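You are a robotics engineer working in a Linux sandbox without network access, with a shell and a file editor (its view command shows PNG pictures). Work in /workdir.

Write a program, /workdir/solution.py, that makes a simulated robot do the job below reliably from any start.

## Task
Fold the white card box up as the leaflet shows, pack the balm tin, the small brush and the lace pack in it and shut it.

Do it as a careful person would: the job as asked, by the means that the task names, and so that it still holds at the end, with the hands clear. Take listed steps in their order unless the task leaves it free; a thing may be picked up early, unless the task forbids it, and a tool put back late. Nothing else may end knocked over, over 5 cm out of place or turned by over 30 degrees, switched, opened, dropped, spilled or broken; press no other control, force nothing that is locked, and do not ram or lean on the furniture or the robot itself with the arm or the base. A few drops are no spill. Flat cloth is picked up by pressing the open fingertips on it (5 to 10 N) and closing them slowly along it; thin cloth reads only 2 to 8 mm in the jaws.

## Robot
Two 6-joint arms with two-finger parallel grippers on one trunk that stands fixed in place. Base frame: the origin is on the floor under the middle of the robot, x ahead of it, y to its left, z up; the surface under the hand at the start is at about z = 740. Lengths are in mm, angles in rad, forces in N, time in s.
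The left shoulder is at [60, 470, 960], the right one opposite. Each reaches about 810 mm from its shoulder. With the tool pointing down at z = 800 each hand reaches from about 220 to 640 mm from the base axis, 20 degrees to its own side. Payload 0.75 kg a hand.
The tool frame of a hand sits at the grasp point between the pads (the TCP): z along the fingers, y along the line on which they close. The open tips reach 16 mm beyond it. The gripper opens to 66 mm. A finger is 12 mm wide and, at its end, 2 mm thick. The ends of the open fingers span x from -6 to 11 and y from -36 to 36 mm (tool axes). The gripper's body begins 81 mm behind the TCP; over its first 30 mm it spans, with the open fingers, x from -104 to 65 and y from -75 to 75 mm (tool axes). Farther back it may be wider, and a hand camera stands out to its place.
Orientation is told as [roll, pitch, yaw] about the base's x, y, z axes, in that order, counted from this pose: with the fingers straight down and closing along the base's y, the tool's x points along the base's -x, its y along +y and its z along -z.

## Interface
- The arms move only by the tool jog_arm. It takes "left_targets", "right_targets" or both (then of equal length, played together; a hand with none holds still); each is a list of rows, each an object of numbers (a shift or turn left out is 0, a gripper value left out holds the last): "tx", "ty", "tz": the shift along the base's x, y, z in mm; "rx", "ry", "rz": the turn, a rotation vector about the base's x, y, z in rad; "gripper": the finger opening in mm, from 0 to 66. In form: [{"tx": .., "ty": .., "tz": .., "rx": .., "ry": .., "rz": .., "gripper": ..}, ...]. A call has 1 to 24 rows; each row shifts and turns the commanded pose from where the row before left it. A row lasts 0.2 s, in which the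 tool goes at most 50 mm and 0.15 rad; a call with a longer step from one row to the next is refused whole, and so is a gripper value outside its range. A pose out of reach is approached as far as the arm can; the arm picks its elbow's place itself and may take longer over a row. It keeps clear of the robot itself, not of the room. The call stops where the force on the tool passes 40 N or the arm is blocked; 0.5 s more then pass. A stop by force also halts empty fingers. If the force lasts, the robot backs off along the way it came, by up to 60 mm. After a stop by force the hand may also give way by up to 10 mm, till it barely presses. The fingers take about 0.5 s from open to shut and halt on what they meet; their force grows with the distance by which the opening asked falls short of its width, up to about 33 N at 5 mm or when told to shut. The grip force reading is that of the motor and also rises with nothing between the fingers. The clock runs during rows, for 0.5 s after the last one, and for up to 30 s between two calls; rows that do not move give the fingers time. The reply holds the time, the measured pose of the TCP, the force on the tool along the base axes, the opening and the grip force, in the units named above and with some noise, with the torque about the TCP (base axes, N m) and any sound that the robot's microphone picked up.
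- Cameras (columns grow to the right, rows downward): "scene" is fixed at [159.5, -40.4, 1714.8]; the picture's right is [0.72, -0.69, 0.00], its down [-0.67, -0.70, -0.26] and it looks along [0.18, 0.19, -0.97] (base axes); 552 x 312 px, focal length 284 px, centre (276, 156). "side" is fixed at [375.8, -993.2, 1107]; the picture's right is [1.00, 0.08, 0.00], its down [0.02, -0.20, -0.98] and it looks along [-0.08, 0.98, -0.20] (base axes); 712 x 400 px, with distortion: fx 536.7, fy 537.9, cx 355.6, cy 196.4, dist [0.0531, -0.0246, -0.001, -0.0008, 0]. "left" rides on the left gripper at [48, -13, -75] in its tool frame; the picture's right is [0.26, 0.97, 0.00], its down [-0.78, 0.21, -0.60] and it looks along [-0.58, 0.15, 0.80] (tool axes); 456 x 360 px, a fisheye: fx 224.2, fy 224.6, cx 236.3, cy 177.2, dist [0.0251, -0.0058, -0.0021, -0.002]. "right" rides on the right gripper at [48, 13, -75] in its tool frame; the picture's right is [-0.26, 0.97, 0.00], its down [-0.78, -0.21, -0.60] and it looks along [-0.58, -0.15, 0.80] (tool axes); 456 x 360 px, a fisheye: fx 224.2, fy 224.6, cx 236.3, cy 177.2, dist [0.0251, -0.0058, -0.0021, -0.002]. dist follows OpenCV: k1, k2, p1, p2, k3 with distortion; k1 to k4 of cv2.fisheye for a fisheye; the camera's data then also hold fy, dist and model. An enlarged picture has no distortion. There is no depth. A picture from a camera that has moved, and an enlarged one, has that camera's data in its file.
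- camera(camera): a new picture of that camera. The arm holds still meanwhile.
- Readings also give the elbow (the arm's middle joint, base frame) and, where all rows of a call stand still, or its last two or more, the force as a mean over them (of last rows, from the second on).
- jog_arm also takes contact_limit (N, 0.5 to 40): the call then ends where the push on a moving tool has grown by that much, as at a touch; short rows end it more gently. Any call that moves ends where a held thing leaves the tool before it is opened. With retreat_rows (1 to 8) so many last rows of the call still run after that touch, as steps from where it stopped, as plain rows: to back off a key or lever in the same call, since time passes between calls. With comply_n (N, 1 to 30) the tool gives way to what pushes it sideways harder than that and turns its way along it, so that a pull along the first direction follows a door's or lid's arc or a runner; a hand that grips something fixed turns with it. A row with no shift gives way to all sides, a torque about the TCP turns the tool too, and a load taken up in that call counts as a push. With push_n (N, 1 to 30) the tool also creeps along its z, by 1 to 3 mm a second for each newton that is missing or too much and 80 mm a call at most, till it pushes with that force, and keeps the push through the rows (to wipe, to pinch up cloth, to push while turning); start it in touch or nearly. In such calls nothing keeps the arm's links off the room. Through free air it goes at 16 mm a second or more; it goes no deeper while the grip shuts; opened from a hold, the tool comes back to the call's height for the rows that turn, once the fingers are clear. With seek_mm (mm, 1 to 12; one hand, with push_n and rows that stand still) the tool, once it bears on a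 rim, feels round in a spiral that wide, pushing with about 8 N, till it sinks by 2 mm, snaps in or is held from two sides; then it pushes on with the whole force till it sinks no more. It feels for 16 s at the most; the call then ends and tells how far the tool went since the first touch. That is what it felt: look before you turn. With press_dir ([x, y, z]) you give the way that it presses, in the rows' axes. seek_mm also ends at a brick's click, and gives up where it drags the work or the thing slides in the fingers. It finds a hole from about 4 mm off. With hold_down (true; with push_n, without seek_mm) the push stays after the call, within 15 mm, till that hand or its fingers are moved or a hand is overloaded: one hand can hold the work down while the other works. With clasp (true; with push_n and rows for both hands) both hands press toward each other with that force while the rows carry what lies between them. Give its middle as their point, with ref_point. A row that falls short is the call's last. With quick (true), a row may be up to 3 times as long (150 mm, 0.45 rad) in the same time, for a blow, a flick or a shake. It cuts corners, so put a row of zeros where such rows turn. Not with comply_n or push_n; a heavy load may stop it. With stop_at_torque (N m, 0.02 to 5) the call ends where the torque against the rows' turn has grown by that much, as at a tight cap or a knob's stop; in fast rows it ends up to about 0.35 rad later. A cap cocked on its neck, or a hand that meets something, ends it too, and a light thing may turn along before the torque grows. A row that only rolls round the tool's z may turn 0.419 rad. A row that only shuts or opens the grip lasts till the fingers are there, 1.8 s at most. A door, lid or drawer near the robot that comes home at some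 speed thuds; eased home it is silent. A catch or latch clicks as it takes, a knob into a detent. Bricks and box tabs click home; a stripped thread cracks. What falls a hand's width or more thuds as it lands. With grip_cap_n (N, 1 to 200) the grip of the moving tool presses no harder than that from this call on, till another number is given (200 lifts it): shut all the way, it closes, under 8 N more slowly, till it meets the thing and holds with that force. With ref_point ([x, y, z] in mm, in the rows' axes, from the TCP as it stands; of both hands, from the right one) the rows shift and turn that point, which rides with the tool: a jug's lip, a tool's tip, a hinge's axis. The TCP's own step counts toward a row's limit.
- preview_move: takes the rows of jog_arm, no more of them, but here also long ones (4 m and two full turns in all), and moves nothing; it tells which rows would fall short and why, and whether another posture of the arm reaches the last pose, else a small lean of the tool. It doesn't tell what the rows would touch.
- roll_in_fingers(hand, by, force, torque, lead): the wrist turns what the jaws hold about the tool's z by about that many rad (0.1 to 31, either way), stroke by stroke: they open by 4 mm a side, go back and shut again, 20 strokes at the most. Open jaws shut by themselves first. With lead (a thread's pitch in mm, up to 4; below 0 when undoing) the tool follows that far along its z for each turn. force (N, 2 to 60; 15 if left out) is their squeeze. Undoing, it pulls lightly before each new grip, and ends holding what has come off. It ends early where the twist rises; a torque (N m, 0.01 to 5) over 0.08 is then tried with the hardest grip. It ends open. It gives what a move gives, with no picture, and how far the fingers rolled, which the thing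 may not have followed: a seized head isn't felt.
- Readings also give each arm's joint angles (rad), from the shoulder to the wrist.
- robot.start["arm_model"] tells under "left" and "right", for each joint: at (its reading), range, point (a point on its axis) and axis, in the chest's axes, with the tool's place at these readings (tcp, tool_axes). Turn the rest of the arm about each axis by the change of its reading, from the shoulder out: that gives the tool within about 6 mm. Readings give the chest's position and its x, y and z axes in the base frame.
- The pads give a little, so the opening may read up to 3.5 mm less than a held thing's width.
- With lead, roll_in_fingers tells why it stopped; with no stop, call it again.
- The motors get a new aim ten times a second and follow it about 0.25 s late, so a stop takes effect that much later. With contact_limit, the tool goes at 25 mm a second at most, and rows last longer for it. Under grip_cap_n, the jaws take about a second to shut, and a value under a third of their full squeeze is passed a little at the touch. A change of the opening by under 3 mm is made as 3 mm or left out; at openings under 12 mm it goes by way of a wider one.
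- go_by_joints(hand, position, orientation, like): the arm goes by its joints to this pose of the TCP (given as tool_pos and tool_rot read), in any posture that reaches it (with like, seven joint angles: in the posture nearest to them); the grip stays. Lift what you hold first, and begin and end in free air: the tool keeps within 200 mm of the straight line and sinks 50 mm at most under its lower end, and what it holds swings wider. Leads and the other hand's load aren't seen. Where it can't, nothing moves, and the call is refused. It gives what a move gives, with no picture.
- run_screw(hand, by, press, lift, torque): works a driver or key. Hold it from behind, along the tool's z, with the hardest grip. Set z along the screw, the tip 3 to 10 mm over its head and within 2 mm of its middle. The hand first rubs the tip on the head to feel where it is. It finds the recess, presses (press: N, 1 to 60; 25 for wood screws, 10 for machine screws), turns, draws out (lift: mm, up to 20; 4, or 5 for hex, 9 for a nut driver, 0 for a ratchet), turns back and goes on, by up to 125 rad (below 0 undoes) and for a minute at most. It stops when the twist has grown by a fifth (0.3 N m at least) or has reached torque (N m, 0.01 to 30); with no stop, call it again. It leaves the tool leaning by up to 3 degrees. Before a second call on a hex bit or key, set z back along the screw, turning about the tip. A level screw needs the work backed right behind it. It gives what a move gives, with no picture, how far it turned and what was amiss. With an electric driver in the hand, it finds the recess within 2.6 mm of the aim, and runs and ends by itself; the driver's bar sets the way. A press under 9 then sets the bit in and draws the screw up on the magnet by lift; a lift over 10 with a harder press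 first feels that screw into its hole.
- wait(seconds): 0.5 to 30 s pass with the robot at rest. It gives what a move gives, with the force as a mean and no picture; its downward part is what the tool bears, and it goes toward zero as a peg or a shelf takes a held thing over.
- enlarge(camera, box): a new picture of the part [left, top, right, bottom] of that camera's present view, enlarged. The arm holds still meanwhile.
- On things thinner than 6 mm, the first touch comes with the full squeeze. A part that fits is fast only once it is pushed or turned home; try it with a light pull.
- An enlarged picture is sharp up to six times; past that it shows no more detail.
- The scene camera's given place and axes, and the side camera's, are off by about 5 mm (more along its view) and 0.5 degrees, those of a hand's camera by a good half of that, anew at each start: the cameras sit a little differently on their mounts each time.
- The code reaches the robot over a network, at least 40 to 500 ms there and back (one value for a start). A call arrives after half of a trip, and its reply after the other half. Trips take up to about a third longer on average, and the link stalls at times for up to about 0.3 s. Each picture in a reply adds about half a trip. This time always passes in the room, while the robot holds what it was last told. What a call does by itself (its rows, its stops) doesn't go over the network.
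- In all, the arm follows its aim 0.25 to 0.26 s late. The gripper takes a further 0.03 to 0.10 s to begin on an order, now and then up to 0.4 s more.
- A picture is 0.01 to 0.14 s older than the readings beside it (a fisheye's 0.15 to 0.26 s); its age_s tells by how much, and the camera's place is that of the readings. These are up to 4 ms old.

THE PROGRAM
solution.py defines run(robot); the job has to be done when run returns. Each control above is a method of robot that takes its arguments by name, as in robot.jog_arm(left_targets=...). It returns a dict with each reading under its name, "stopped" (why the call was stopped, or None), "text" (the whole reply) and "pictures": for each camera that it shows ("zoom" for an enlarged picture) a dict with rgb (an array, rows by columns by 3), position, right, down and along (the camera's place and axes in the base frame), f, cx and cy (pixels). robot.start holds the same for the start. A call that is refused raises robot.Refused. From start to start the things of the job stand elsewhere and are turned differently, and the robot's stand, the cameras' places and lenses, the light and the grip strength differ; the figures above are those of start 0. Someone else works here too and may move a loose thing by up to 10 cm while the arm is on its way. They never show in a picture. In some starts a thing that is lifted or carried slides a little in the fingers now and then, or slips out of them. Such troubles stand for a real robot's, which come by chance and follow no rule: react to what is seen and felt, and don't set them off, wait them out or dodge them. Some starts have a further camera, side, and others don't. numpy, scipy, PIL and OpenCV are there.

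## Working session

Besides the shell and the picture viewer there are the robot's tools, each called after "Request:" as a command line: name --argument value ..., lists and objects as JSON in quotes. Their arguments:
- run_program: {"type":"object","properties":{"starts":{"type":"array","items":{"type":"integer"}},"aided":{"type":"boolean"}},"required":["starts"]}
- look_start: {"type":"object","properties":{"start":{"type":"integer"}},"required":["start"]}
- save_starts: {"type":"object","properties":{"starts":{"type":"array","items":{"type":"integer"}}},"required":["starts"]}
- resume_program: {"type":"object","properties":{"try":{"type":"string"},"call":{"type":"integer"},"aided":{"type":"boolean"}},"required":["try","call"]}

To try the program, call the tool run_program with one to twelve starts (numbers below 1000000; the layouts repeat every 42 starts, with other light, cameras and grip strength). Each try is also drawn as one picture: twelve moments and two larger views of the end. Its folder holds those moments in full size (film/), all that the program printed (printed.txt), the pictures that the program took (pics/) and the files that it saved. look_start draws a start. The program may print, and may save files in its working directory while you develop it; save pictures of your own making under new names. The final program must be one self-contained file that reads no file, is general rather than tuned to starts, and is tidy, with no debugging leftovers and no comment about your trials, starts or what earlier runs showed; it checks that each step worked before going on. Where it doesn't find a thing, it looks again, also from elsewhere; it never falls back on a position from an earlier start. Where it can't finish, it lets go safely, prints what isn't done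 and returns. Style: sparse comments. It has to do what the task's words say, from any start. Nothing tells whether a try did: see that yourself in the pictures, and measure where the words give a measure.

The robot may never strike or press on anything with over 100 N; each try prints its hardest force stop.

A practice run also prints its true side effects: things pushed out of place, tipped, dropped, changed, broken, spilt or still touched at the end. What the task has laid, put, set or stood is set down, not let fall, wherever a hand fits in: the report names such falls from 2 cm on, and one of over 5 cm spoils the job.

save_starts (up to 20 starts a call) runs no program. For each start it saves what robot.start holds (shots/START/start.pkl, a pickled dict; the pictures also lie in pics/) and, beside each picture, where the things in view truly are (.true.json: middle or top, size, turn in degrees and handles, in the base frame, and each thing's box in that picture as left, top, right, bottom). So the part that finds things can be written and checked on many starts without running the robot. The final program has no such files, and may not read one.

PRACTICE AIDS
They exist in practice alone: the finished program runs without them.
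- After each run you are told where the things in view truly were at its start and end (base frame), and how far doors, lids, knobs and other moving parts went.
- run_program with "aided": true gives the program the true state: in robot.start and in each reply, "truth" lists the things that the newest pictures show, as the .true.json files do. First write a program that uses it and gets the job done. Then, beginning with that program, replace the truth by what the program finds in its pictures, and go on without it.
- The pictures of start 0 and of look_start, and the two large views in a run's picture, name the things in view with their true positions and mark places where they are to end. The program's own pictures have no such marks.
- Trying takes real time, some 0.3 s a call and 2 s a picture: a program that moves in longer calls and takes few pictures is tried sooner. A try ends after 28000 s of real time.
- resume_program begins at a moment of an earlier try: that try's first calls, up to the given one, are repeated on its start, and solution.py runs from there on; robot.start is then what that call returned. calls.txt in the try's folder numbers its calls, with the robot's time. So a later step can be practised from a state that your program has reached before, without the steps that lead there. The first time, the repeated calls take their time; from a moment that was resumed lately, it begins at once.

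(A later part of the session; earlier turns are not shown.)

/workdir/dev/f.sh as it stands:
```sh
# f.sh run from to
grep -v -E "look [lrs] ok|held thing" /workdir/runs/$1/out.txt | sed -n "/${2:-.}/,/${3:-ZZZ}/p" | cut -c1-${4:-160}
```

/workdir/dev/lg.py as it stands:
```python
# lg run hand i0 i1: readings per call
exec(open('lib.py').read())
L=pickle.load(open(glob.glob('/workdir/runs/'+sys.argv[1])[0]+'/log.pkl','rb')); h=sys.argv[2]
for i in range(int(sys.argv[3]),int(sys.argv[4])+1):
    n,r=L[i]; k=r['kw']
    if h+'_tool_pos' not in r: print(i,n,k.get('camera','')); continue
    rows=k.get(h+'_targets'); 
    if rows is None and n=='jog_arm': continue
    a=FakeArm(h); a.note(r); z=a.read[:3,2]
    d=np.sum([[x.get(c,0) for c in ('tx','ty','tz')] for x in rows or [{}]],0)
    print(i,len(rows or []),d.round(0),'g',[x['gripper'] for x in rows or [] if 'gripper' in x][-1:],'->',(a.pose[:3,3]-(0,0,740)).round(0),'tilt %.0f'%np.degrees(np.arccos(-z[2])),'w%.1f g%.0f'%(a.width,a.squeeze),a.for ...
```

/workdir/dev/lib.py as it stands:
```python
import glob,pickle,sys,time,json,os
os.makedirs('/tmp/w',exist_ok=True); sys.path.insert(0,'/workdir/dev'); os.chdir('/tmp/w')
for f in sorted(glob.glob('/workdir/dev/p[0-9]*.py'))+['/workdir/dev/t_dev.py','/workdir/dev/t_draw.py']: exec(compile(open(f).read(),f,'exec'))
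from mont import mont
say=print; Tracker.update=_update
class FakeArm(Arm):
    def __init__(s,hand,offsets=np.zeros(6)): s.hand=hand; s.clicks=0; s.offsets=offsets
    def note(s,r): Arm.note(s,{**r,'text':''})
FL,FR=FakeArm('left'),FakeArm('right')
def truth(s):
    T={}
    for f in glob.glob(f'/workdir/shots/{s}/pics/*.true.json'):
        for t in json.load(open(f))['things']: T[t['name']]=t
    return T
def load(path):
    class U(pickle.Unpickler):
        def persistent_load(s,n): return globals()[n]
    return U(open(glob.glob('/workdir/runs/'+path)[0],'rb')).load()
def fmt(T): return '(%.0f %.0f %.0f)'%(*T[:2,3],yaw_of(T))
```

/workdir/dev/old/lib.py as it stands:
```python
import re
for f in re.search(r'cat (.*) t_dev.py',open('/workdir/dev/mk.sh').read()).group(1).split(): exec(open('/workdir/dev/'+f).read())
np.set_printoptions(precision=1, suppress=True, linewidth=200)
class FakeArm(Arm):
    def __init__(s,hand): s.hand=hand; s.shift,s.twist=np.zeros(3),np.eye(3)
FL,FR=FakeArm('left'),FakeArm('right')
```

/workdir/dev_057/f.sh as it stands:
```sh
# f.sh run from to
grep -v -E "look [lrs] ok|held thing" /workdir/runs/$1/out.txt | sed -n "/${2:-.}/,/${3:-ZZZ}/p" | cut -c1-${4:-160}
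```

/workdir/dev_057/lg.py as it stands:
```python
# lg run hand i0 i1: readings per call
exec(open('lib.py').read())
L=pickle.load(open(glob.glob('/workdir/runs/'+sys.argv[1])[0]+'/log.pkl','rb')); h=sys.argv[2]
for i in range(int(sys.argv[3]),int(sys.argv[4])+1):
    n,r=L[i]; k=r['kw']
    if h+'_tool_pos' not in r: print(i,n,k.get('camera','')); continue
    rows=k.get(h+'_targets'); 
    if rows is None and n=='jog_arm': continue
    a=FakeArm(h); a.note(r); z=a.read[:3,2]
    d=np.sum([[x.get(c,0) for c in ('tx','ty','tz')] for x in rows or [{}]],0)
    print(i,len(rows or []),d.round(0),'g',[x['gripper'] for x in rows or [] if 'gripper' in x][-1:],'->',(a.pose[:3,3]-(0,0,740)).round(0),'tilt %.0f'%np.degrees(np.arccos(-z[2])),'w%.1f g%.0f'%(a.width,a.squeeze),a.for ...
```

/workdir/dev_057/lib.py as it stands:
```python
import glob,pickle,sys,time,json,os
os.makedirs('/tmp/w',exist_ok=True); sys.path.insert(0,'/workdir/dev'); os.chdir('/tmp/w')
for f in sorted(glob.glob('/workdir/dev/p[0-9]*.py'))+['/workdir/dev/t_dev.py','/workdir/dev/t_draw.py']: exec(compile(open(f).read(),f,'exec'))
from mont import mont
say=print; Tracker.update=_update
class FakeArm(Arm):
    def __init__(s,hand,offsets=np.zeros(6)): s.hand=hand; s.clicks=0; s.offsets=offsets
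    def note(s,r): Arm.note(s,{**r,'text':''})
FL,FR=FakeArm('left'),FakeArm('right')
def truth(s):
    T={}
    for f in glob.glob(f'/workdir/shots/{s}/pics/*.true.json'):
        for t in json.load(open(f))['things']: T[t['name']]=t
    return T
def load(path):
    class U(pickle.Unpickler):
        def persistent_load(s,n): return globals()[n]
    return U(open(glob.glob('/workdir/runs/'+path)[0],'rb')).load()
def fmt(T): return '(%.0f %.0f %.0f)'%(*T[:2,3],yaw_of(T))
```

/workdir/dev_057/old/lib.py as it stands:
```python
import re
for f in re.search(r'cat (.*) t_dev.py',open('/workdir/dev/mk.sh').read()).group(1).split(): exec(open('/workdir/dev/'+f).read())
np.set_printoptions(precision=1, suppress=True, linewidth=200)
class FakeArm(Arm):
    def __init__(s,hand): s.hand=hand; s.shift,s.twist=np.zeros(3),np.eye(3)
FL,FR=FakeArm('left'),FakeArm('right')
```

```bash
cd /workdir; cat dev/p90_job.py; sh dev/f.sh 060_start14 "MARK packed" | head -60
```

```text
# panel: the angle at which it has to rest, and how far it is bent for that
BENDS = {"sideL": (81, 150), "sideR": (81, 150), "wingL": (88, 175), "wingR": (88, 175), "flap": (48, 120), "inner": (46, 110)}
WALLS_UP = {"sideL": 82, "sideR": 82, "wingL": 90, "wingR": 90, "flap": 55, "inner": 52}
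EARS_IN = {**WALLS_UP, "fearL": 90, "fearR": 90, "bearL": 90, "bearR": 90}
STANDING = {**EARS_IN, **LOCKED, **AJAR}
EARS = ("fearR", "fearL", "bearL", "bearR")


class Job(Cell):
    def __init__(self, robot):
        super().__init__(robot)
        self.cleared = {}

    def note_things(self):
        self.bench.clutter([footprint(name, self.things[name]) for name in self.loose])

    def ear_steps(self):
        return [Ear(self, name).ways({**WALLS_UP, **dict.fromkeys(EARS[:k], 90)}) for k, name in enumerate(EARS)]

    def front_steps(self):
        return [Front(self).ways(EARS_IN)]

    def make_room(self, stage):
        """Sets aside what lies where the box and the fingers will have to go from this stage on."""
        for name in THINGS:
            Carrier(self).search(name)
        if not self.cleared or max(gap(T, self.things[name])[0] for name, T in self.cleared.items()) > 25:
            self.bench.clutter([])
            ears, front = self.ear_steps(), self.front_steps()
            stages = ([([Pinch(self, name).ways() for name in BENDS], [], {"sideL": 61})]
                      + [([ears[k]], ears[k + 1:] + front, WALLS_UP) for k in range(4)] + [(front, [], WALLS_UP)])
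            place, swept = self.box.pose, []
            for steps, later, angles in stages[stage:]:
                before, place = place, self.place_for(steps, later, angles, place)
                outline = card_points(angles if later else {}, 12) * 1.1
                swept += [apply(between(before, place, share), outline) for share in np.linspace(0, 1, 6)]
            swept.append(apply(place, grid((-80, -56, -32), (-225, -205), [0])))
            Carrier(self).clear(np.vstack(swept))
            self.cleared = dict(self.things)
        self.note_things()

    def look_round(self):
        self.survey()
        self.calibrate(self.right)
        self.park(self.right)
        mark("cal")

    def bend(self, names):
        todo = [Pinch(self, name) for name in names]
        while todo:
            if not any(self.box.angles[name] > 60 for name in ("sideL", "sideR")):
                todo[:2] = sorted(todo[:2], key=lambda pinch: self.rank(pinch.ways(), self.box.pose[None]).min())
            pinch = todo.pop(0)
            wanted, peak = BENDS[pinch.name]
            reached = pinch.fold(wanted, peak, [other.ways() for other in todo])
            end_rounds(pinch)
            if reached < wanted - 15:
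                raise Stuck(f"the panel {pinch.name} doesn't stay up")
            mark(pinch.name)

    def bend_panels(self):
        self.make_room(0)
        mark("room")
        low = list(BENDS)
        for _ in range(3):
            self.bend(low)
            self.box.shaken(BENDS, 5)
            self.overlook()
            low = [name for name, (wanted, _) in BENDS.items() if self.box.angles[name] < wanted - 16]
            say(now(), "bent", *("%.0f" % self.box.angles[n] for n in BENDS), low, changes())
            if not low:
                return
        raise Stuck(f"the panel {low[0]} doesn't stay up")

    def turn_ears(self):
        self.make_room(1)
        for wanted in (86, 75):
            for k, name in enumerate(EARS):
                if self.box.angles[name] < wanted:
                    Ear(self, name).fold(86, self.ear_steps()[k + 1:] + self.front_steps())
                    mark(name)
            self.overlook()
        if min(self.box.angles[name] for name in EARS) < 55:
            raise Stuck("an ear doesn't stay in")

    def close_front(self):
        self.make_room(5)
        mark("ears")
        Front(self).fold()
        mark("front")

    def stand_lid(self):
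        Lid(self).stand()
        mark("stood")

    def pack(self):
        carrier, fetched, stowed = Carrier(self), [], []
        for _ in range(16):
            for name in BERTHS:
                carrier.search(name)
            self.loose = [name for name in BERTHS if not carrier.is_packed(name, 6 * (stowed.count(name) > 1))]
            self.note_things()
            if not self.loose:
                mark("packed")
                return
            name = self.loose[0]
            steps = {other: carrier.stowing(other) for other in self.loose}
            easy = [other for other, ways in steps.items() if min(move.price for _, move in ways) < 9]
            if name in easy:
                self.ready_for([steps[other] for other in easy], [Lid(self).shutting()] * 3, 7 * len(easy))
            say(now(), name, "cost %.1f" % self.rank(carrier.stowing(name), self.box.pose[None]).min())
            if self.rank(steps[name], self.box.pose[None]).min() > 13 and fetched.count(name) < 2:
                fetched.append(name)
                held = carrier.carry(name, lambda: carrier.aside(name, toward=self.box.pose[:2, 3]))
            else:
                stowed.append(name)
                held = carrier.carry(name, lambda: carrier.into_box(name))
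            if not held and not carrier.search(name):
                raise Stuck(f"the {name} has slipped and can't be found")
            self.overlook()
            t = TRUE["things"].get(name); t and say(now(), name, apply(inv(TRUE["pose"]), t["centre"]), t["yaw"] - yaw_of(TRUE["pose"]))
        raise Stuck(f"the {self.loose[0]} doesn't lie in the box")

    def shut_lid(self):
        Lid(self).close()

    def let_go(self):
        """Sets down what a hand still holds, and takes both hands out of the way."""
        for arm in self.arms:
            try:
                if arm.squeeze > 8 and arm.width > 12:
                    arm.press(8, 200)
                arm.grip(min(66, arm.width + 14))
                arm.play([arm.pose @ frame(p=-50 * EZ)])
                self.park(arm)
            except (Stuck, self.robot.Refused) as trouble:
                print(f"The {arm.hand} hand isn't clear: {trouble}")


STEPS = ((Job.look_round, "find the blank and the things"), (Job.bend_panels, "fold up the side walls"),
         (Job.turn_ears, "turn the ears in"), (Job.close_front, "lock the front wall"), (Job.stand_lid, "raise the lid"),
         (Job.pack, "pack the tin, the brush and the laces"), (Job.shut_lid, "shut the box"))


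def work(job, first=0):
    for k, (step, _) in list(enumerate(STEPS))[first:]:
        try:
            step(job)
        except (Stuck, job.robot.Refused) as trouble:
            say(now(), "STUCK", trouble)
            job.let_go()
            print(f"Stopped: {trouble}. Not done: {'; '.join(what for _, what in STEPS[k:])}.")
            return
    job.park(*job.arms)
    print("The box is folded, packed and shut.")


MARK packed 1752
#1752 shift (333 -32 -27) (335 -15 0) 1.6
#1778 pinned [ -1.4 -68.6  18.8] w8.4 g24 Fz1 | inner=92 sideL=90 | 335 -12 741 0 0
#1788 upright [ 1.6 73.6 83.2] w54.7 g0 Fz2 | back=81 lid=33 | 335 -12 741 0 0
#1793 rolled [ -0.7 -67.9  45.4] w19.2 g13 Fz-10 | top=86 back=87 lid=30 bearL=89 | 334 -10 769 1 10
#1800 unpinned [-2.1 53.9 57.4] w55.2 g0 Fz1 | back=90 lid=49 flap=57 | 340 -18 741 5 0
#1807 tucked [  0.1 -49.8  82.9] w0.0 g17 Fz2 | back=88 lid=61 flap=113 | 344 -14 741 4 0
#1820 left, beyond 0.00 Fz 4 lid=85 flap=92 | 338 -16 741 3 0
#1838 lid seen 92 ?0.7 lid=94 flap=86 | 335 -19 741 3 0
#1841 front strip 0.00
END front=89 top=85 inner=94 back=88 lid=94 flap=86 sideR=90 fearR=90 bearR=90 wingR=90 sideL=90 fearL=90 bearL=89 wingL=97 | 335 -19 741 3 0 [-23.6  27.3  10.5
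```

```bash
cd /workdir/dev; python3 lg.py 060_start5 right 1655 1689; python3 lg.py 060_start5 left 1663 1689; for s in 20 11 35 6 2 16 17 22 39; do echo == $s; sh f.sh 060_start$s "MARK packed" | grep -E "MARK|pinned|upright|rolled|tucked|beyond|STOP|seen" | head -12; done
```

```text
1655 0 [0 0 0] g [] -> [ 308. -109.  130.] tilt 8 w49.7 g0 [-0.  1.  3.] 
1656 camera right
1657 2 [  1.   9. -69.] g [30.0] -> [ 307. -108.   60.] tilt 3 w29.5 g0 [-4. -6.  1.] 
1658 1 [1. 5. 1.] g [30.0] -> [ 310. -102.   60.] tilt 3 w29.5 g0 [-5. -6.  1.] 
1659 2 [ -2.  -1. -41.] g [] -> [309. -99.  22.] tilt 3 w29.5 g0 [1. 1. 2.] 
1660 1 [-1. -4. -3.] g [] -> [ 308. -102.   18.] tilt 3 w29.5 g0 [1. 1. 3.] 
1661 1 [0 0 0] g [0.0] -> [ 307. -102.   18.] tilt 3 w8.4 g31 [-3. -4.  3.] 
1662 enlarge scene
1671 enlarge scene
1672 9 [-14.  -2.  23.] g [16.0] -> [289. -96.  36.] tilt 44 w18.0 g14 [ 1.  1. -4.] 
1673 1 [5. 4. 9.] g [] -> [290. -95.  38.] tilt 45 w18.0 g12 [-1. -1. -9.] 
1674 1 [5. 3. 7.] g [] -> [292. -93.  40.] tilt 45 w18.0 g12 [ -0.  -1. -12.] 
1675 1 [3. 2. 5.] g [] -> [294. -93.  43.] tilt 45 w18.7 g14 [  1.  -0. -12.] 
1676 enlarge scene
1682 5 [-23. -33.  95.] g [0.0] -> [ 282. -144.  125.] tilt 44 w8.6 g27 [ 1.  1. -6.] 
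1683 enlarge scene
1685 2 [ 2. -2. 58.] g [] -> [ 286. -146.  184.] tilt 43 w8.6 g27 [ 0.  1. -6.] 
1688 13 [ -19. -321.  178.] g [] -> [ 270. -471.  364.] tilt 2 w8.6 g28 [-4.  1. -6.] 
1689 1 [-3. -7. -6.] g [] -> [ 269. -479.  360.] tilt 4 w8.6 g26 [ 4. -1.  2.] 
1663 11 [ 106. -199. -162.] g [55.0] -> [369. 256. 209.] tilt 52 w55.0 g0 [1. 1. 3.] 
1664 3 [   3.   -3. -101.] g [55.0] -> [373. 250. 109.] tilt 53 w55.0 g0 [2. 1. 2.] 
1665 2 [ -6. -35. -32.] g [] -> [365. 217.  76.] tilt 52 w55.0 g0 [1. 0. 3.] 
1666 1 [ 2. -2.  1.] g [] -> [366. 216.  76.] tilt 52 w55.0 g0 [-5.  2.  3.] 
1667 11 [ -19. -115.   54.] g [55.0] -> [346. 105. 119.] tilt 51 w54.7 g0 [-1.  1. -3.] 
1668 6 [ -7. -46.  -7.] g [55.0] -> [342.  57. 120.] tilt 53 w54.7 g0 [-4.  5.  2.] 
1669 4 [ -5. -14. -27.] g [55.0] -> [337.  42.  94.] tilt 52 w54.7 g0 [-4.  5.  3.] 
1670 1 [ 1.  1. -1.] g [] -> [336.  42.  92.] tilt 52 w54.7 g0 [-4.  5.  1.] 
1671 enlarge scene
1676 enlarge scene
1677 3 [ -7. -10. -17.] g [55.0] -> [351.  45.  79.] tilt 49 w54.7 g0 [-2. 13.  9.] 
1678 4 [-17. -17.  -8.] g [55.0] -> [351.  40.  70.] tilt 47 w54.2 g0 [-1. 18. 10.] 
1679 4 [-18. -15.  -3.] g [55.0] -> [352.  37.  67.] tilt 45 w53.3 g0 [ 1. 28. 13.] 
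1680 1 [-19. -12.  -0.] g [] -> [353.  36.  68.] tilt 45 w54.7 g0 [7. 3. 4.] 
1681 1 [-20. -11.  -1.] g [] -> [350.  34.  67.] tilt 45 w54.0 g0 [ 8. 10.  5.] 
1683 enlarge scene
1684 6 [ 9. 47. 51.] g [] -> [322.  58. 111.] tilt 45 w55.0 g0 [ 7. -6. -4.] 
1686 16 [-58. 395. 255.] g [] -> [267. 461. 371.] tilt 4 w55.0 g0 [-0.  0. -4.] 
1687 1 [-1.  2. -9.] g [] -> [266. 464. 366.] tilt 3 w55.0 g0 [5. 0. 5.] 
== 20
MARK packed 1880
#1890 pinned [  0.7 -68.1  19.1] w8.3 g33 Fz5 | lid=10 | 345 21 741 0 0
#1898 upright [ 0.6 74.6 82.9] w55.2 g0 Fz4 | back=88 lid=22 | 345 21 741 0 0
#1903 rolled [ -1.7 -70.1  44.5] w18.4 g14 Fz-11 | back=90 lid=14 bearR=90 bearL=90 | 346 19 781 0 17
#1909 STOP 4 (right hand): the arm was blocked; 
#1910 unpinned [-36.9  33.2  58.3] w55.0 g0 Fz1 | inner=102 bearR=92 bearL=93 | 358 -17 777 17 28
#1917 lid seen -39 ?2.4 top=74 inner=105 back=56 lid=10 bearR=88 bearL=88 | 359 -6 741 12 0
#1944 pinned [ -0.  -66.2  20.3] w8.3 g33 Fz5 | back=40 | 358 -33 741 0 0
#1954 upright [ 1.2 74.2 82.8] w55.2 g0 Fz2 | back=90 lid=19 bearR=90 bearL=90 | 357 -33 741 0 0
#1959 rolled [  0.4 -69.4  44.7] w16.3 g2 Fz-9 | top=72 inner=107 back=54 bearR=88 | 364 -36 805 3 40
#1965 STOP 3 (right hand): the arm was blocked (
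#1966 unpinned [-16.8  45.9  55.4] w55.2 g0 Fz1 | bearL=88 | 367 -70 789 19 30
== 11
MARK packed 1586
#1596 pinned [ -0.7 -67.6  20.3] w8.3 g33 Fz3 | back=23 bearL=80 | 383 -4 741 -2 0
#1605 upright [ 0.5 74.  83.8] w55.0 g0 Fz4 | back=90 lid=17 bearL=90 | 383 -4 741 -2 0
#1610 rolled [ -0.9 -69.   43.6] w17.3 g0 Fz-3 | top=77 inner=102 back=46 lid=9 bearL=87 | 385 -6 805 3 41
#1617 unpinned [-37.   25.   58.9] w55.0 g0 Fz3 | inner=104 | 359 -26 909 6 48
#1624 tucked [  5.  -52.8  83.1] w8.3 g33 Fz-0 | back=50 | 391 11 856 2 49
#1638 left, beyond 0.90 Fz 6 top=69 inner=111 back=77 bearL=88 | 373 -28 848 2 44
#1648 tucked [  7.  -55.5  80.6] w8.3 g33 Fz-2 | top=66 inner=114 back=48 | 396 8 853 0 48
#1662 left, beyond 0.45 Fz 7 top=60 inner=120 back=52 bearL=87 | 380 -26 852 -4 44
#1663 STOP 2 (right hand): the arm was blocked; 
== 35
MARK packed 1788
#1799 pinned [ -1.5 -69.6  20.5] w8.6 g33 Fz2 | inner=90 | 371 29 741 -16 0
#1809 upright [ 1.8 74.9 83.9] w54.6 g0 Fz5 | back=82 lid=30 bearL=89 | 371 30 741 -16 0
#1814 rolled [ -0.1 -67.3  47. ] w19.9 g18 Fz-13 | top=89 back=90 lid=22 | 373 30 780 -15 15
#1819 STOP 1 (left hand): the arm was blocked; t
#1821 unpinned [11.  68.6 57.1] w54.6 g0 Fz-1 | inner=92 back=51 lid=18 | 354 -16 890 -13 44
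== 6
MARK packed 1917
#1930 pinned [ -1.  -69.6  18. ] w8.2 g33 Fz1 | inner=100 lid=13 | 371 23 742 -8 0
#1938 upright [ 1.4 74.9 83.2] w55.4 g0 Fz4 | back=82 lid=28 | 371 23 741 -8 0
#1942 rolled [ -0.5 -68.3  48.1] w18.2 g16 Fz-10 | top=79 back=90 lid=19 | 372 26 781 -7 16
#1947 STOP 1 (left hand): the arm was blocked; t
#1949 unpinned [10.3 66.1 56. ] w55.4 g0 Fz0 | inner=102 back=49 lid=15 | 372 9 780 -14 33
#1956 lid seen -9 ?6.4 back=56 | 374 20 741 -13 0
#1969 pinned [  0.4 -67.3  45.4] w15.8 g0 Fz4 | top=77 back=44 | 376 25 741 -13 0
#1976 STOP 7 (left hand): the arm was blocked; t
#1978 unpinned [ 27.7 129.7  53.6] w20.5 g2 Fz-1 | inner=103 back=21 lid=17 flap=140 | 392 2 742 -14 1
== 2
MARK packed 2058
#2068 pinned [ -0.7 -68.8  20.5] w8.5 g29 Fz8 | lid=3 | 372 -5 741 0 0
#2078 upright [ 1.1 74.5 83.7] w54.5 g0 Fz2 | back=90 lid=16 bearL=90 | 372 -5 742 0 0
#2083 rolled [  2.2 -69.7  47. ] w14.5 g2 Fz-0 | top=78 inner=101 back=52 lid=4 bearL=88 | 378 -7 809 0 36
#2089 STOP 6 (right hand): the force on the tool
#2090 unpinned [-10.6  46.9  58.4] w54.5 g0 Fz-0 | back=48 | 351 -37 783 -8 36
#2100 tucked [ 13.  -46.3  91.6] w12.9 g2 Fz-2 | top=75 inner=104 back=69 | 395 20 851 -6 39
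#2113 left, beyond 0.81 Fz 3 back=90 bearL=90 | 375 -27 852 3 28
#2121 tucked [  2.  -52.8  83.5] w13.8 g2 Fz0 | back=65 bearL=88 | 373 11 855 17 58
#2135 left, beyond 0.61 Fz 5 back=89 fearR=90 | 371 -29 857 11 42
== 16
MARK packed 2129
#2140 pinned [ -1.2 -69.8  19.2] w8.3 g30 Fz1 | sideL=89 | 327 -57 742 1 0
#2151 upright [ 0.8 75.2 82.7] w54.7 g0 Fz4 | inner=102 back=68 lid=48 bearR=88 | 330 -60 741 0 0
#2156 rolled [ -2.1 -69.   44.9] w20.2 g16 Fz-6 | top=77 back=70 lid=56 | 330 -57 764 2 8
#2163 unpinned [-8.8 53.3 53. ] w54.7 g0 Fz0 | back=74 lid=46 flap=61 | 329 -95 741 2 0
#2170 tucked [  0.4 -49.5  84.6] w0.0 g23 Fz2 | back=63 lid=39 | 330 -111 741 1 0
#2183 left, beyond 0.32 Fz 2 back=58 lid=37 | 331 -125 741 2 0
#2197 lid seen -11 ?3.4 back=46 lid=33 flap=66 | 331 -126 741 2 0
#2207 pinned [  0.3 -67.3  46.8] w16.0 g0 Fz0 |  | 331 -126 741 2 0
#2218 unpinned [-0.4 55.9 56.6] w55.4 g0 Fz2 | back=90 lid=52 bearR=90 | 330 -129 741 2 0
#2226 tucked [  0.1 -50.1  83.5] w0.0 g23 Fz4 | back=84 lid=68 flap=113 | 328 -133 741 2 0
#2240 left, beyond 0.00 Fz 5 back=87 lid=85 flap=92 | 333 -126 741 2 0
== 17
MARK packed 1832
#1841 pinned [  2.2 -66.5  21.1] w8.5 g33 Fz5 | inner=91 | 335 29 741 1 0
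#1852 upright [-0.8 74.  83. ] w54.9 g0 Fz3 | back=90 lid=19 bearR=90 bearL=90 | 335 29 742 1 1
#1857 rolled [ -2.5 -67.1  44.8] w14.6 g1 Fz-1 | top=88 back=51 lid=5 bearR=88 bearL=87 | 343 24 805 -1 40
#1864 unpinned [-28.4  33.5  59.4] w55.0 g0 Fz3 | inner=93 back=46 | 304 -3 906 7 46
#1871 tucked [  4.  -50.9  83. ] w8.6 g33 Fz-1 | back=54 | 344 38 856 2 48
#1885 left, beyond 1.00 Fz 7 top=75 inner=104 back=90 bearR=90 bearL=90 | 335 3 849 2 31
#1892 tucked [  2.2 -49.   86.8] w8.7 g32 Fz4 | back=51 bearR=88 bearL=87 | 342 40 862 3 50
#1906 left, beyond 1.00 Fz 6 top=67 inner=111 back=90 bearR=90 bearL=90 | 330 0 847 2 31
== 22
MARK packed 1641
#1651 pinned [  0.4 -67.8  19.8] w8.3 g33 Fz6 | lid=11 bearL=85 | 379 -20 741 -1 0
#1660 upright [ 0.5 74.  82.4] w55.0 g0 Fz3 | back=86 lid=25 bearL=89 | 379 -20 741 -1 0
#1664 rolled [ -0.1 -68.5  45.1] w18.6 g13 Fz-11 | top=78 back=90 lid=16 bearR=90 | 383 -20 781 -1 18
#1670 STOP 4 (right hand): the arm was blocked; 
#1671 unpinned [-19.4  47.   52.2] w54.7 g0 Fz-0 | inner=102 back=83 lid=14 | 394 -61 757 10 10
#1679 lid seen -9 ?3.0 back=62 bearR=88 | 402 -58 741 0 0
#1687 pinned [ -0.3 -66.7  45.6] w15.7 g0 Fz5 | back=46 | 402 -58 741 0 0
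#1698 unpinned [ 0.3 55.2 57.1] w54.7 g0 Fz-0 | back=60 lid=16 | 403 -89 742 2 0
#1705 tucked [ -0.3 -48.7  84.1] w0.0 g25 Fz2 |  | 404 -91 741 2 0
#1719 left, beyond 1.00 Fz 2 back=48 | 406 -142 741 2 0
#1728 tucked [ -0.5 -49.4  84.2] w0.0 g26 Fz3 | lid=14 | 406 -142 741 2 0
== 39
MARK packed 1850
#1860 pinned [ -0.1 -67.5  19.5] w8.3 g33 Fz5 | inner=100 lid=7 bearR=90 bearL=85 | 384 6 741 1 0
#1871 upright [ 0.1 73.9 83.2] w54.6 g0 Fz2 | back=90 lid=18 bearL=90 | 384 6 741 1 0
#1876 rolled [ -1.  -69.3  43. ] w15.3 g1 Fz-3 | top=78 back=50 lid=10 | 393 2 804 1 38
#1883 unpinned [-32.5  30.8  58.3] w54.7 g0 Fz3 | inner=103 back=44 | 361 -21 908 10 47
#1891 tucked [  3.8 -52.8  83.7] w8.5 g33 Fz2 |  | 391 17 858 6 49
#1905 left, beyond 0.03 Fz 6 top=68 inner=112 back=47 | 380 -23 858 6 42
#1908 STOP 5 (left hand): the force on the tool 
#1910 STOP 6 (left hand): the force on the tool 
```

```bash
cd /workdir; sed -n '/def pushing/,/def white_share/p' dev_057/p74_lid.py; grep -n "HOOK\|PUSHER =" dev_057/p74_lid.py; sed -n '/def shutting/,/def stand/p' dev_057/p74_lid.py; cat dev/p45_body.py; cat dev/ov.py
```

```text
    def pushing(self, move, back, lid, along=45, opening=PUSHER):
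        return self.hand(move, on_lid(back, lid, along), np.interp(back + lid, (110, 150, 180), (-50, -42, -28)), opening)

    def raise_lid(self, push, pin):
        """Pushes the lid up and over while the other hand is hooked over the front wall; False if it jams."""
        cell, box = self.cell, self.cell.box
        cell.park(push.arm)
        cell.hover(pin.arm, self.local(pin, (150, 0, 130), 10), 50)
        back, lid = box.angles["back"], box.angles["lid"]
        if lid < 30:
            path = [(back, lid, 116), (62, 16, 100), (78, 20, 76), (87, 26, 56), (89, 38, 45), (89, 48, 45), (89, 58, 45)]
            path = np.c_[np.maximum(path, (back, lid, 0)), [PUSHER] * len(path)]
        else:
            path = np.array([(back, lid, 6, 20), (88, lid, 6, 20), (89, lid, 25, 35), (89, max(lid, 58), 45, PUSHER)])
        ridge, out, start = self.hand(pin, (140, 0, 51), 46, -HOOK), box.pose[:3, 1], self.pushing(push, *path[0])
        pin.arm.go(raised(ridge, 30), HOOK, 4, 2)
        pin.arm.go(raised(ridge, 12), within=1.5)
        pin.arm.press(16, 28, ridge)
        trace("pinned", pin.arm)
        push.arm.travel(frame(p=60 * out + 30 * EZ) @ start, path[0, 3], cell.headroom() + 20)
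        push.arm.go(frame(p=22 * out) @ start, within=3)
        legs = np.linspace(path[:-1], path[1:], 4, axis=1)[:, 1:]
        free = all(push.arm.play([self.pushing(push, *step) for step in leg], leg[:, 3], step=14) for leg in legs)
        if free:
            push.arm.go(self.pushing(push, *path[-1]), within=2, tries=2)
        trace("pushed", push.arm)
        pin.arm.play([frame(p=-by * out + up * EZ) @ ridge for by, up in ((5, 8), (45, 18), (45, 85))], [None, None, 0])
        trace("unpinned", push.arm)
        return free

    def white_share(self, view, xs, ys):
4:PUSHER, HOOK = 55, 15
46:        tucks = (((140, 0, 50), 46, -HOOK), ((185, 0, 66), 46), ((125, 0, 80), 46), ((115, 0, 52), 30))
47:        return together(self.moves(self.cell.left, pushes, PUSHER), self.moves(self.cell.right, tucks, HOOK))
111:        ridge, out, start = self.hand(pin, (140, 0, 51), 46, -HOOK), box.pose[:3, 1], self.pushing(push, *path[0])
112:        pin.arm.go(raised(ridge, 30), HOOK, 4, 2)
    def shutting(self):
        pushes = ((on_lid(28, 13, 116), -50, PUSHER), (on_lid(87, 26, 56), -48, PUSHER), (on_lid(90, 90, 45), -28, PUSHER))
        tucks = (((140, 0, 50), 46, -HOOK), ((185, 0, 66), 46), ((125, 0, 80), 46), ((115, 0, 52), 30))
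        return together(self.moves(self.cell.left, pushes, PUSHER), self.moves(self.cell.right, tucks, HOOK))

    def stand(self, rounds=4):
def block(x, y, h, step=14.0):
    axes = [np.linspace(a, b, int(np.ceil((b - a) / step)) + 1) for a, b in (x, y, (-h[1], -h[0]))]
    P = np.stack(np.meshgrid(*axes), -1).reshape(-1, 3)
    return P[((P == P.min(0)) | (P == P.max(0))).any(1)]


BODY = np.vstack([block((-30, 30), (-75, 75), (97, 121)), block((-112, -30), (-24, 24), (106, 158)),
                  block((30, 68), (-36, 36), (76, 120)), block((-36, 36), (-36, 36), (121, 250), 20)])


def gripper(opening):
    """Points on the gripper's surface, in the fingertip frame."""
    h = np.arange(0, 97, 8.0)
    wide, thick = np.interp(h, (0, 20, 62), (5, 10, 30)), np.interp(h, (0, 62), (2, 26))
    fingers = [np.stack([a * wide, b * (opening / 2 + c * thick), -h], 1)
               for a in (-1, 0, 1) for b in (-1, 1) for c in (0, 1)]
    return np.vstack(fingers + [BODY])


def clearance(P, Q):
    return cKDTree(P).query(Q)[0].min()


# ov.py run cols scale idx...: pictures with the fitted outline
exec(open('lib.py').read())
L=pickle.load(open(glob.glob('/workdir/runs/'+sys.argv[1]+'*')[0]+'/log.pkl','rb')); ims=[]
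for i in sys.argv[4:]:
    r=L[int(i)][1]; v=View(list(r['pictures'].values())[0])
    if 'fit' in r:
        tr=Tracker(); tr.x[:]=r['fit'][1]; a=r['fit'][2]; arm=None
        if a: arm=FakeArm(a[0],tr.x[PART[a[0]]]); arm.joints,arm.lens,arm.mount=a[1:]
        im=overlay(tr,v,arm)
    else: im=np.ascontiguousarray(np.clip(v.rgb[:,:,::-1]*(220/np.percentile(v.rgb,98)),0,255).astype(np.uint8))
    im=cv2.resize(im,(456,int(456*im.shape[0]/im.shape[1])),interpolation=cv2.INTER_AREA); cv2.putText(im,'#'+i,(3,22),0,0.8,(0,255,255),2); ims.append(im)
mont(ims,int(sys.argv[2]),scale=float(sys.argv[3]))
```

```bash
cd /workdir/dev; ls ../runs | tail -50 | tr '\n' ' '; for d in ../runs/057_* ../runs/058_* ../runs/059_*; do r=$(basename $d); echo == $r; sh f.sh $r "MARK packed" | grep -E "pinned|upright|rolled|pushed|tucked|beyond|STOP|seen|END" | cut -c1-130| head -8; done
```

```text
049_start12 050_start12 051_start12 052_start12 053_start12 054_start12 055_start1 055_start16 055_start21 055_start3 055_start6 055_start8 056_start0 056_start1 056_start16 056_start20 056_start28 056_start3 056_start35 056_start5 056_start6 056_start7 056_start8 056_start9 057_start10 057_start11 057_start13 057_start14 057_start2 057_start20 057_start3 057_start35 057_start4 057_start5 057_start6 057_start7 058_start11 059_start11 060_start11 060_start14 060_start16 060_start17 060_start2 060_start20 060_start22 060_start30 060_start35 060_start39 060_start5 060_start6 == 057_start10
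#1571 pinned [ -0.3 -72.3  44.8] w16.3 g6 Fz16 | bearR=86 | 330 -56 741 -27 0
#1584 unpinned [ 0.3 56.3 55.7] w55.1 g1 Fz5 | back=90 lid=56 bearR=90 | 330 -56 741 -26 0
#1590 tucked [  1.4 -50.2  83.8] w0.0 g26 Fz4 | lid=63 flap=115 | 329 -56 741 -26 0
#1601 left, beyond 0.00 Fz 5 lid=80 flap=97 | 330 -57 741 -26 0
#1618 lid seen 92 ?0.7 lid=92 flap=88 | 328 -60 741 -26 0
END front=90 top=82 inner=97 back=90 lid=92 flap=88 sideR=89 fearR=90 bearR=90 wingR=93 sideL=89 fearL=90 bearL=90 wingL=94 | 328 
== 057_start11
== 057_start13
#1535 pinned [  0.5 -72.7  44.5] w15.8 g4 Fz18 | lid=7 bearR=80 | 297 -55 741 0 0
#1548 unpinned [-0.2 55.5 55.1] w54.9 g0 Fz5 | back=90 lid=55 bearR=90 bearL=90 | 297 -55 741 0 0
#1554 tucked [  0.3 -50.3  84.1] w0.0 g26 Fz2 | lid=61 flap=112 | 296 -55 741 0 0
#1567 left, beyond 0.00 Fz 5 back=87 lid=83 flap=92 | 298 -55 741 0 0
#1584 lid seen 90 ?0.9 lid=93 flap=86 sideR=89 sideL=89 | 297 -55 741 0 0
END front=90 top=72 inner=107 back=88 lid=93 flap=86 sideR=89 fearR=90 bearR=90 wingR=88 sideL=89 fearL=90 bearL=90 wingL=96 | 297
== 057_start14
#1926 pinned [  0.9 -71.7  40.4] w16.6 g7 Fz14 | bearR=86 | 302 -18 742 1 0
#1939 unpinned [-10.7  49.7  54.6] w55.0 g0 Fz0 | back=65 lid=28 bearR=90 | 295 -78 741 4 0
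#1946 tucked [  0.4 -50.   84.3] w0.0 g18 Fz3 | back=61 | 297 -81 741 3 0
#1957 left, beyond 0.45 Fz 1 back=58 | 297 -89 741 3 0
#1971 lid seen -17 ?3.8 back=47 lid=24 | 297 -89 741 3 0
#2007 pinned [  1.3 -73.2  43. ] w17.3 g6 Fz16 |  | 305 -2 741 1 0
#2020 unpinned [ 0.7 55.8 55.9] w55.2 g0 Fz3 | back=90 lid=54 bearL=90 | 304 -3 741 1 0
#2026 tucked [  0.8 -49.8  83.9] w0.0 g18 Fz1 | lid=60 flap=113 | 304 -3 741 1 0
== 057_start2
#1581 pinned [ -0.4 -71.2  42.6] w16.8 g3 Fz9 |  | 355 44 741 -10 0
#1593 unpinned [-3.2 52.3 54.7] w55.2 g1 Fz4 | back=89 lid=49 bearL=90 | 351 27 741 -9 0
#1603 tucked [ -0.4 -49.2  84. ] w0.0 g22 Fz0 | back=90 lid=38 flap=78 | 356 21 741 -9 0
#1614 STOP 1 (left hand): the force on the tool 
#1617 left, beyond 0.94 Fz 6 lid=50 flap=62 bearR=90 | 358 16 741 -9 0
#1625 tucked [ -0.3 -49.3  84.4] w0.0 g23 Fz3 | back=64 lid=30 bearR=89 bearL=88 | 350 -20 741 -6 0
#1637 left, beyond 0.26 Fz 3 back=59 | 350 -32 741 -6 0
#1651 lid seen -3 ?6.0 back=49 lid=27 | 350 -33 741 -6 0
== 057_start20
== 057_start3
#1607 pinned [  1.4 -73.9  41.7] w16.1 g5 Fz15 | sideR=90 | 305 32 741 0 0
#1619 unpinned [-2.6 54.  54.7] w55.3 g1 Fz4 | back=90 lid=53 | 302 22 741 -1 0
#1630 lid seen 0 ?2.2 back=56 lid=43 | 304 6 741 0 0
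#1663 pinned [  1.5 -71.   41.8] w16.0 g4 Fz8 | back=49 lid=40 sideR=89 | 337 33 741 -1 0
#1674 unpinned [ 0.3 52.5 59.7] w54.5 g0 Fz-1 | back=66 lid=50 | 330 -7 741 -1 0
#1680 tucked [ -0.1 -49.3  85.1] w0.0 g21 Fz4 | lid=52 | 330 -7 741 -1 0
#1692 left, beyond 0.58 Fz 18 back=78 lid=58 flap=51 bearR=92 | 330 -8 741 -1 0
#1698 tucked [ -0.2 -49.3  84.7] w0.0 g22 Fz2 | back=67 lid=45 bearR=89 | 329 -12 741 0 0
== 057_start35
== 057_start4
#1745 pinned [ -0.  -74.2  43.2] w16.3 g4 Fz15 |  | 349 31 741 -28 0
#1757 unpinned [-0.5 55.1 55.3] w54.9 g1 Fz5 | back=90 lid=58 bearL=90 | 349 31 741 -28 0
#1763 tucked [ -0.9 -49.7  83.9] w0.0 g19 Fz4 | lid=63 flap=110 | 349 30 741 -28 0
#1777 left, beyond 0.65 Fz -1 back=86 lid=83 flap=92 | 343 23 741 -28 0
#1787 tucked [ -0.4 -49.5  83.5] w0.0 g20 Fz2 |  | 342 18 741 -29 0
#1801 left, beyond 0.65 Fz -3 lid=93 flap=87 | 342 18 741 -29 0
#1811 lid seen 90 ?0.6  | 342 18 741 -29 0
END front=89 top=89 inner=90 back=88 lid=93 flap=87 sideR=89 fearR=90 bearR=90 wingR=92 sideL=89 fearL=90 bearL=90 wingL=94 | 342 
== 057_start5
#1942 pinned [  1.5 -71.6  43.9] w16.1 g1 Fz6 | sideL=90 | 313 36 741 -1 0
#1954 unpinned [-0.1 56.  53.1] w54.7 g0 Fz0 | back=62 lid=27 | 307 -26 741 -2 0
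#1961 tucked [  0.2 -48.8  84. ] w0.0 g24 Fz2 | back=60 | 307 -33 741 -3 0
#1974 left, beyond 0.39 Fz 1 back=55 | 307 -42 741 -3 0
#1988 lid seen 2 ?1.6 back=45 lid=26 | 308 -42 741 -3 0
#2087 pinned [  2.1 -72.4  42.4] w16.3 g5 Fz10 | back=44 | 316 27 742 -1 1
#2098 unpinned [-24.2  29.6  61.8] w54.7 g0 Fz0 | back=80 lid=35 bearR=89 bearL=89 | 301 -29 741 0 0
#2104 tucked [  0.3 -49.2  84.1] w0.0 g24 Fz2 | back=64 lid=32 | 304 -31 741 -1 0
== 057_start6
== 057_start7
#1582 pinned [  1.4 -72.5  43.5] w16.8 g5 Fz10 |  | 358 30 742 -11 0
#1595 unpinned [-3.6 51.4 55.5] w54.9 g0 Fz4 | back=90 lid=54 bearL=90 | 353 25 741 -11 0
#1603 tucked [  0.8 -49.7  83.6] w0.0 g23 Fz2 | back=87 lid=64 flap=112 | 354 25 741 -11 0
#1616 left, beyond 0.00 Fz 4 lid=82 flap=93 | 354 25 741 -11 0
#1633 lid seen 90 ?1.0 lid=93 flap=86 sideR=90 sideL=90 | 354 24 741 -12 0
END front=90 top=83 inner=96 back=87 lid=93 flap=86 sideR=90 fearR=90 bearR=89 wingR=88 sideL=90 fearL=90 bearL=89 wingL=95 | 354 
== 058_start11
== 059_start11
```

```bash
cd /workdir/dev; python3 lg.py 060_start16 right 2138 2165; python3 lg.py 060_start16 left 2141 2165; echo; python3 lg.py 060_start11 right 1594 1618; python3 lg.py 060_start11 left 1597 1618; grep -n "THINGS =" -A6 p*.py; grep -n "BERTHS =" p*.py
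```

```text
2138 1 [ 2. -0.  1.] g [] -> [ 322. -119.   24.] tilt 4 w29.8 g0 [-3. -4.  2.] 
2139 1 [0 0 0] g [0.0] -> [ 322. -119.   24.] tilt 4 w8.3 g30 [-4. -4.  1.] 
2140 enlarge scene
2151 enlarge scene
2152 10 [ 11. -21.  21.] g [16.0] -> [ 334. -132.   44.] tilt 44 w21.4 g19 [ 1. -1. -2.] 
2153 1 [ 3. -2.  4.] g [] -> [ 333. -133.   46.] tilt 45 w20.5 g16 [ 0.  1. -4.] 
2154 1 [ 4. -1.  3.] g [] -> [ 335. -135.   47.] tilt 45 w20.5 g16 [-2. -1. -3.] 
2155 1 [2. 1. 2.] g [] -> [ 335. -135.   46.] tilt 45 w20.2 g16 [-3. -2. -6.] 
2156 enlarge scene
2162 5 [ -0. -46.  96.] g [0.0] -> [ 341. -178.  140.] tilt 48 w0.0 g22 [-0. -0.  0.] nd): the held thing left the tool;
2163 enlarge scene
2141 11 [  53. -213. -191.] g [55.0] -> [323. 247. 184.] tilt 50 w54.4 g0 [2. 0. 3.] 
2142 3 [   2.   -1. -103.] g [55.0] -> [326. 246.  81.] tilt 51 w54.4 g0 [2. 0. 2.] 
2143 2 [ -0. -38. -31.] g [] -> [322. 210.  47.] tilt 50 w54.4 g0 [-3.  2.  4.] 
2144 1 [ 4. -2.  3.] g [] -> [325. 208.  47.] tilt 50 w54.4 g0 [-2.  1. -1.] 
2145 1 [ 0. -0.  3.] g [] -> [324. 209.  47.] tilt 50 w54.4 g0 [ 0.  0. -5.] 
2146 1 [ 1. -0.  3.] g [] -> [325. 208.  49.] tilt 50 w54.4 g0 [ 0. -1. -6.] 
2147 12 [   3. -127.   75.] g [55.0] -> [338.  81. 134.] tilt 52 w55.0 g1 [-2.  5.  5.] 
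2148 6 [-10. -45. -28.] g [55.0] -> [321.  37. 101.] tilt 50 w54.4 g0 [-4.  5.  3.] 
2149 3 [  8. -16. -14.] g [55.0] -> [330.  21.  87.] tilt 51 w54.7 g0 [-4.  5.  4.] 
2150 1 [-1. -0. -0.] g [] -> [330.  21.  86.] tilt 50 w54.7 g0 [-4.  5.  4.] 
2151 enlarge scene
2156 enlarge scene
2157 3 [ -3. -10. -17.] g [55.0] -> [331.  10.  74.] tilt 48 w55.0 g1 [-3.  5.  6.] 
2158 3 [-3. -5. -8.] g [55.0] -> [331.   7.  67.] tilt 45 w55.0 g2 [-2.  6.  7.] 
2159 3 [-2. -4. -5.] g [55.0] -> [332.   4.  63.] tilt 44 w55.0 g2 [-1.  7.  8.] 
2160 1 [-3. -2. -2.] g [] -> [332.   3.  62.] tilt 44 w55.0 g2 [-1.  7.  8.] 
2161 1 [-3. -0.  0.] g [] -> [331.   3.  61.] tilt 43 w55.0 g2 [-0.  6.  8.] 
2163 enlarge scene
2164 1 [8. 0. 0.] g [] -> [326.  -1.  58.] tilt 42 w54.4 g0 [-4.  5.  2.] 
2165 1 [ 2. -0. -2.] g [] -> [331.   1.  58.] tilt 41 w54.4 g0 [-3.  6.  3.] 

1594 1 [-1. -2. -4.] g [] -> [379. -70.  23.] tilt 1 w30.4 g0 [1. 2. 3.] 
1595 1 [0 0 0] g [0.0] -> [379. -70.  23.] tilt 1 w8.3 g33 [-1. -0.  3.] 
1596 enlarge scene
1605 enlarge scene
1606 9 [  2. -14.  22.] g [16.0] -> [378. -77.  34.] tilt 45 w17.9 g13 [ 4.  2. -7.] 
1607 1 [ 4.  4. 15.] g [] -> [381. -75.  46.] tilt 46 w17.0 g0 [ 1. -0. -0.] nd): the held thing left the tool;
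1608 1 [1. 2. 4.] g [] -> [381. -74.  46.] tilt 46 w17.0 g1 [-1. -1. -2.] 
1609 1 [1. 2. 3.] g [] -> [381. -74.  46.] tilt 46 w17.3 g0 [-2. -2. -3.] 
1610 enlarge scene
1616 5 [-23. -24.  98.] g [0.0] -> [360. -95. 141.] tilt 47 w8.3 g34 [ 0.  0. -6.] 
1617 enlarge scene
1597 11 [ 102. -182. -205.] g [55.0] -> [376. 295. 166.] tilt 43 w55.0 g0 [ 1. -0.  3.] 
1598 3 [ -5.  -4. -96.] g [55.0] -> [369. 289.  70.] tilt 45 w55.0 g0 [0. 1. 4.] 
1599 2 [ -2. -38. -29.] g [] -> [363. 252.  40.] tilt 45 w55.0 g0 [-4.  1.  4.] 
1600 1 [ 4. -1.  1.] g [] -> [368. 251.  41.] tilt 45 w55.0 g0 [-5.  1.  3.] 
1601 11 [  -1. -124.   66.] g [55.0] -> [367. 131.  97.] tilt 44 w55.0 g0 [-0.  2. -2.] 
1602 6 [ -3. -49.  -8.] g [55.0] -> [367.  82.  96.] tilt 45 w55.0 g0 [-5.  6.  4.] 
1603 4 [ -4. -16. -25.] g [55.0] -> [364.  67.  72.] tilt 46 w55.0 g0 [-5.  6.  2.] 
1604 1 [-1.  0. -2.] g [] -> [363.  65.  71.] tilt 45 w55.0 g0 [-4.  4.  4.] 
1605 enlarge scene
1610 enlarge scene
1611 3 [ -0.  -9. -16.] g [55.0] -> [372.  65.  58.] tilt 43 w54.7 g0 [-4.  8.  4.] 
1612 3 [ -7. -13.  -6.] g [55.0] -> [377.  63.  51.] tilt 40 w54.4 g0 [-3. 14.  6.] 
1613 4 [-11. -15.  -3.] g [55.0] -> [377.  56.  46.] tilt 39 w53.8 g0 [-2. 18.  7.] 
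1614 1 [-11.  -8.   1.] g [] -> [372.  51.  48.] tilt 39 w53.8 g0 [-4. 19.  8.] 
1615 1 [-7. -3. -0.] g [] -> [368.  46.  48.] tilt 39 w53.8 g0 [ 2. 18.  8.] 
1617 enlarge scene
1618 2 [39. 26. -5.] g [] -> [365.  45.  44.] tilt 37 w55.0 g0 [-5.  5.  3.] 
p38_bench.py:2:THINGS = {"lace pack": ((85, 36, 19), (85, 36, 0, 19)), "small brush": ((100, 32, 20), (95, 28, 8, 19)),
p38_bench.py-3-          "balm tin": ((52, 52, 20), (52, 52, 0, 20))}
p38_bench.py-4-
p38_bench.py-5-
p38_bench.py-6-def outline_of(name, length, width):
p38_bench.py-7-    if name == "balm tin":
p38_bench.py-8-        return np.array([(np.cos(a), np.sin(a)) for a in np.arange(20) * np.pi / 10]) * length / 2
p64_things.py:1:BERTHS = {"small brush": (-22, -22), "lace pack": (-30, 26), "balm tin": (50, 16)}
```

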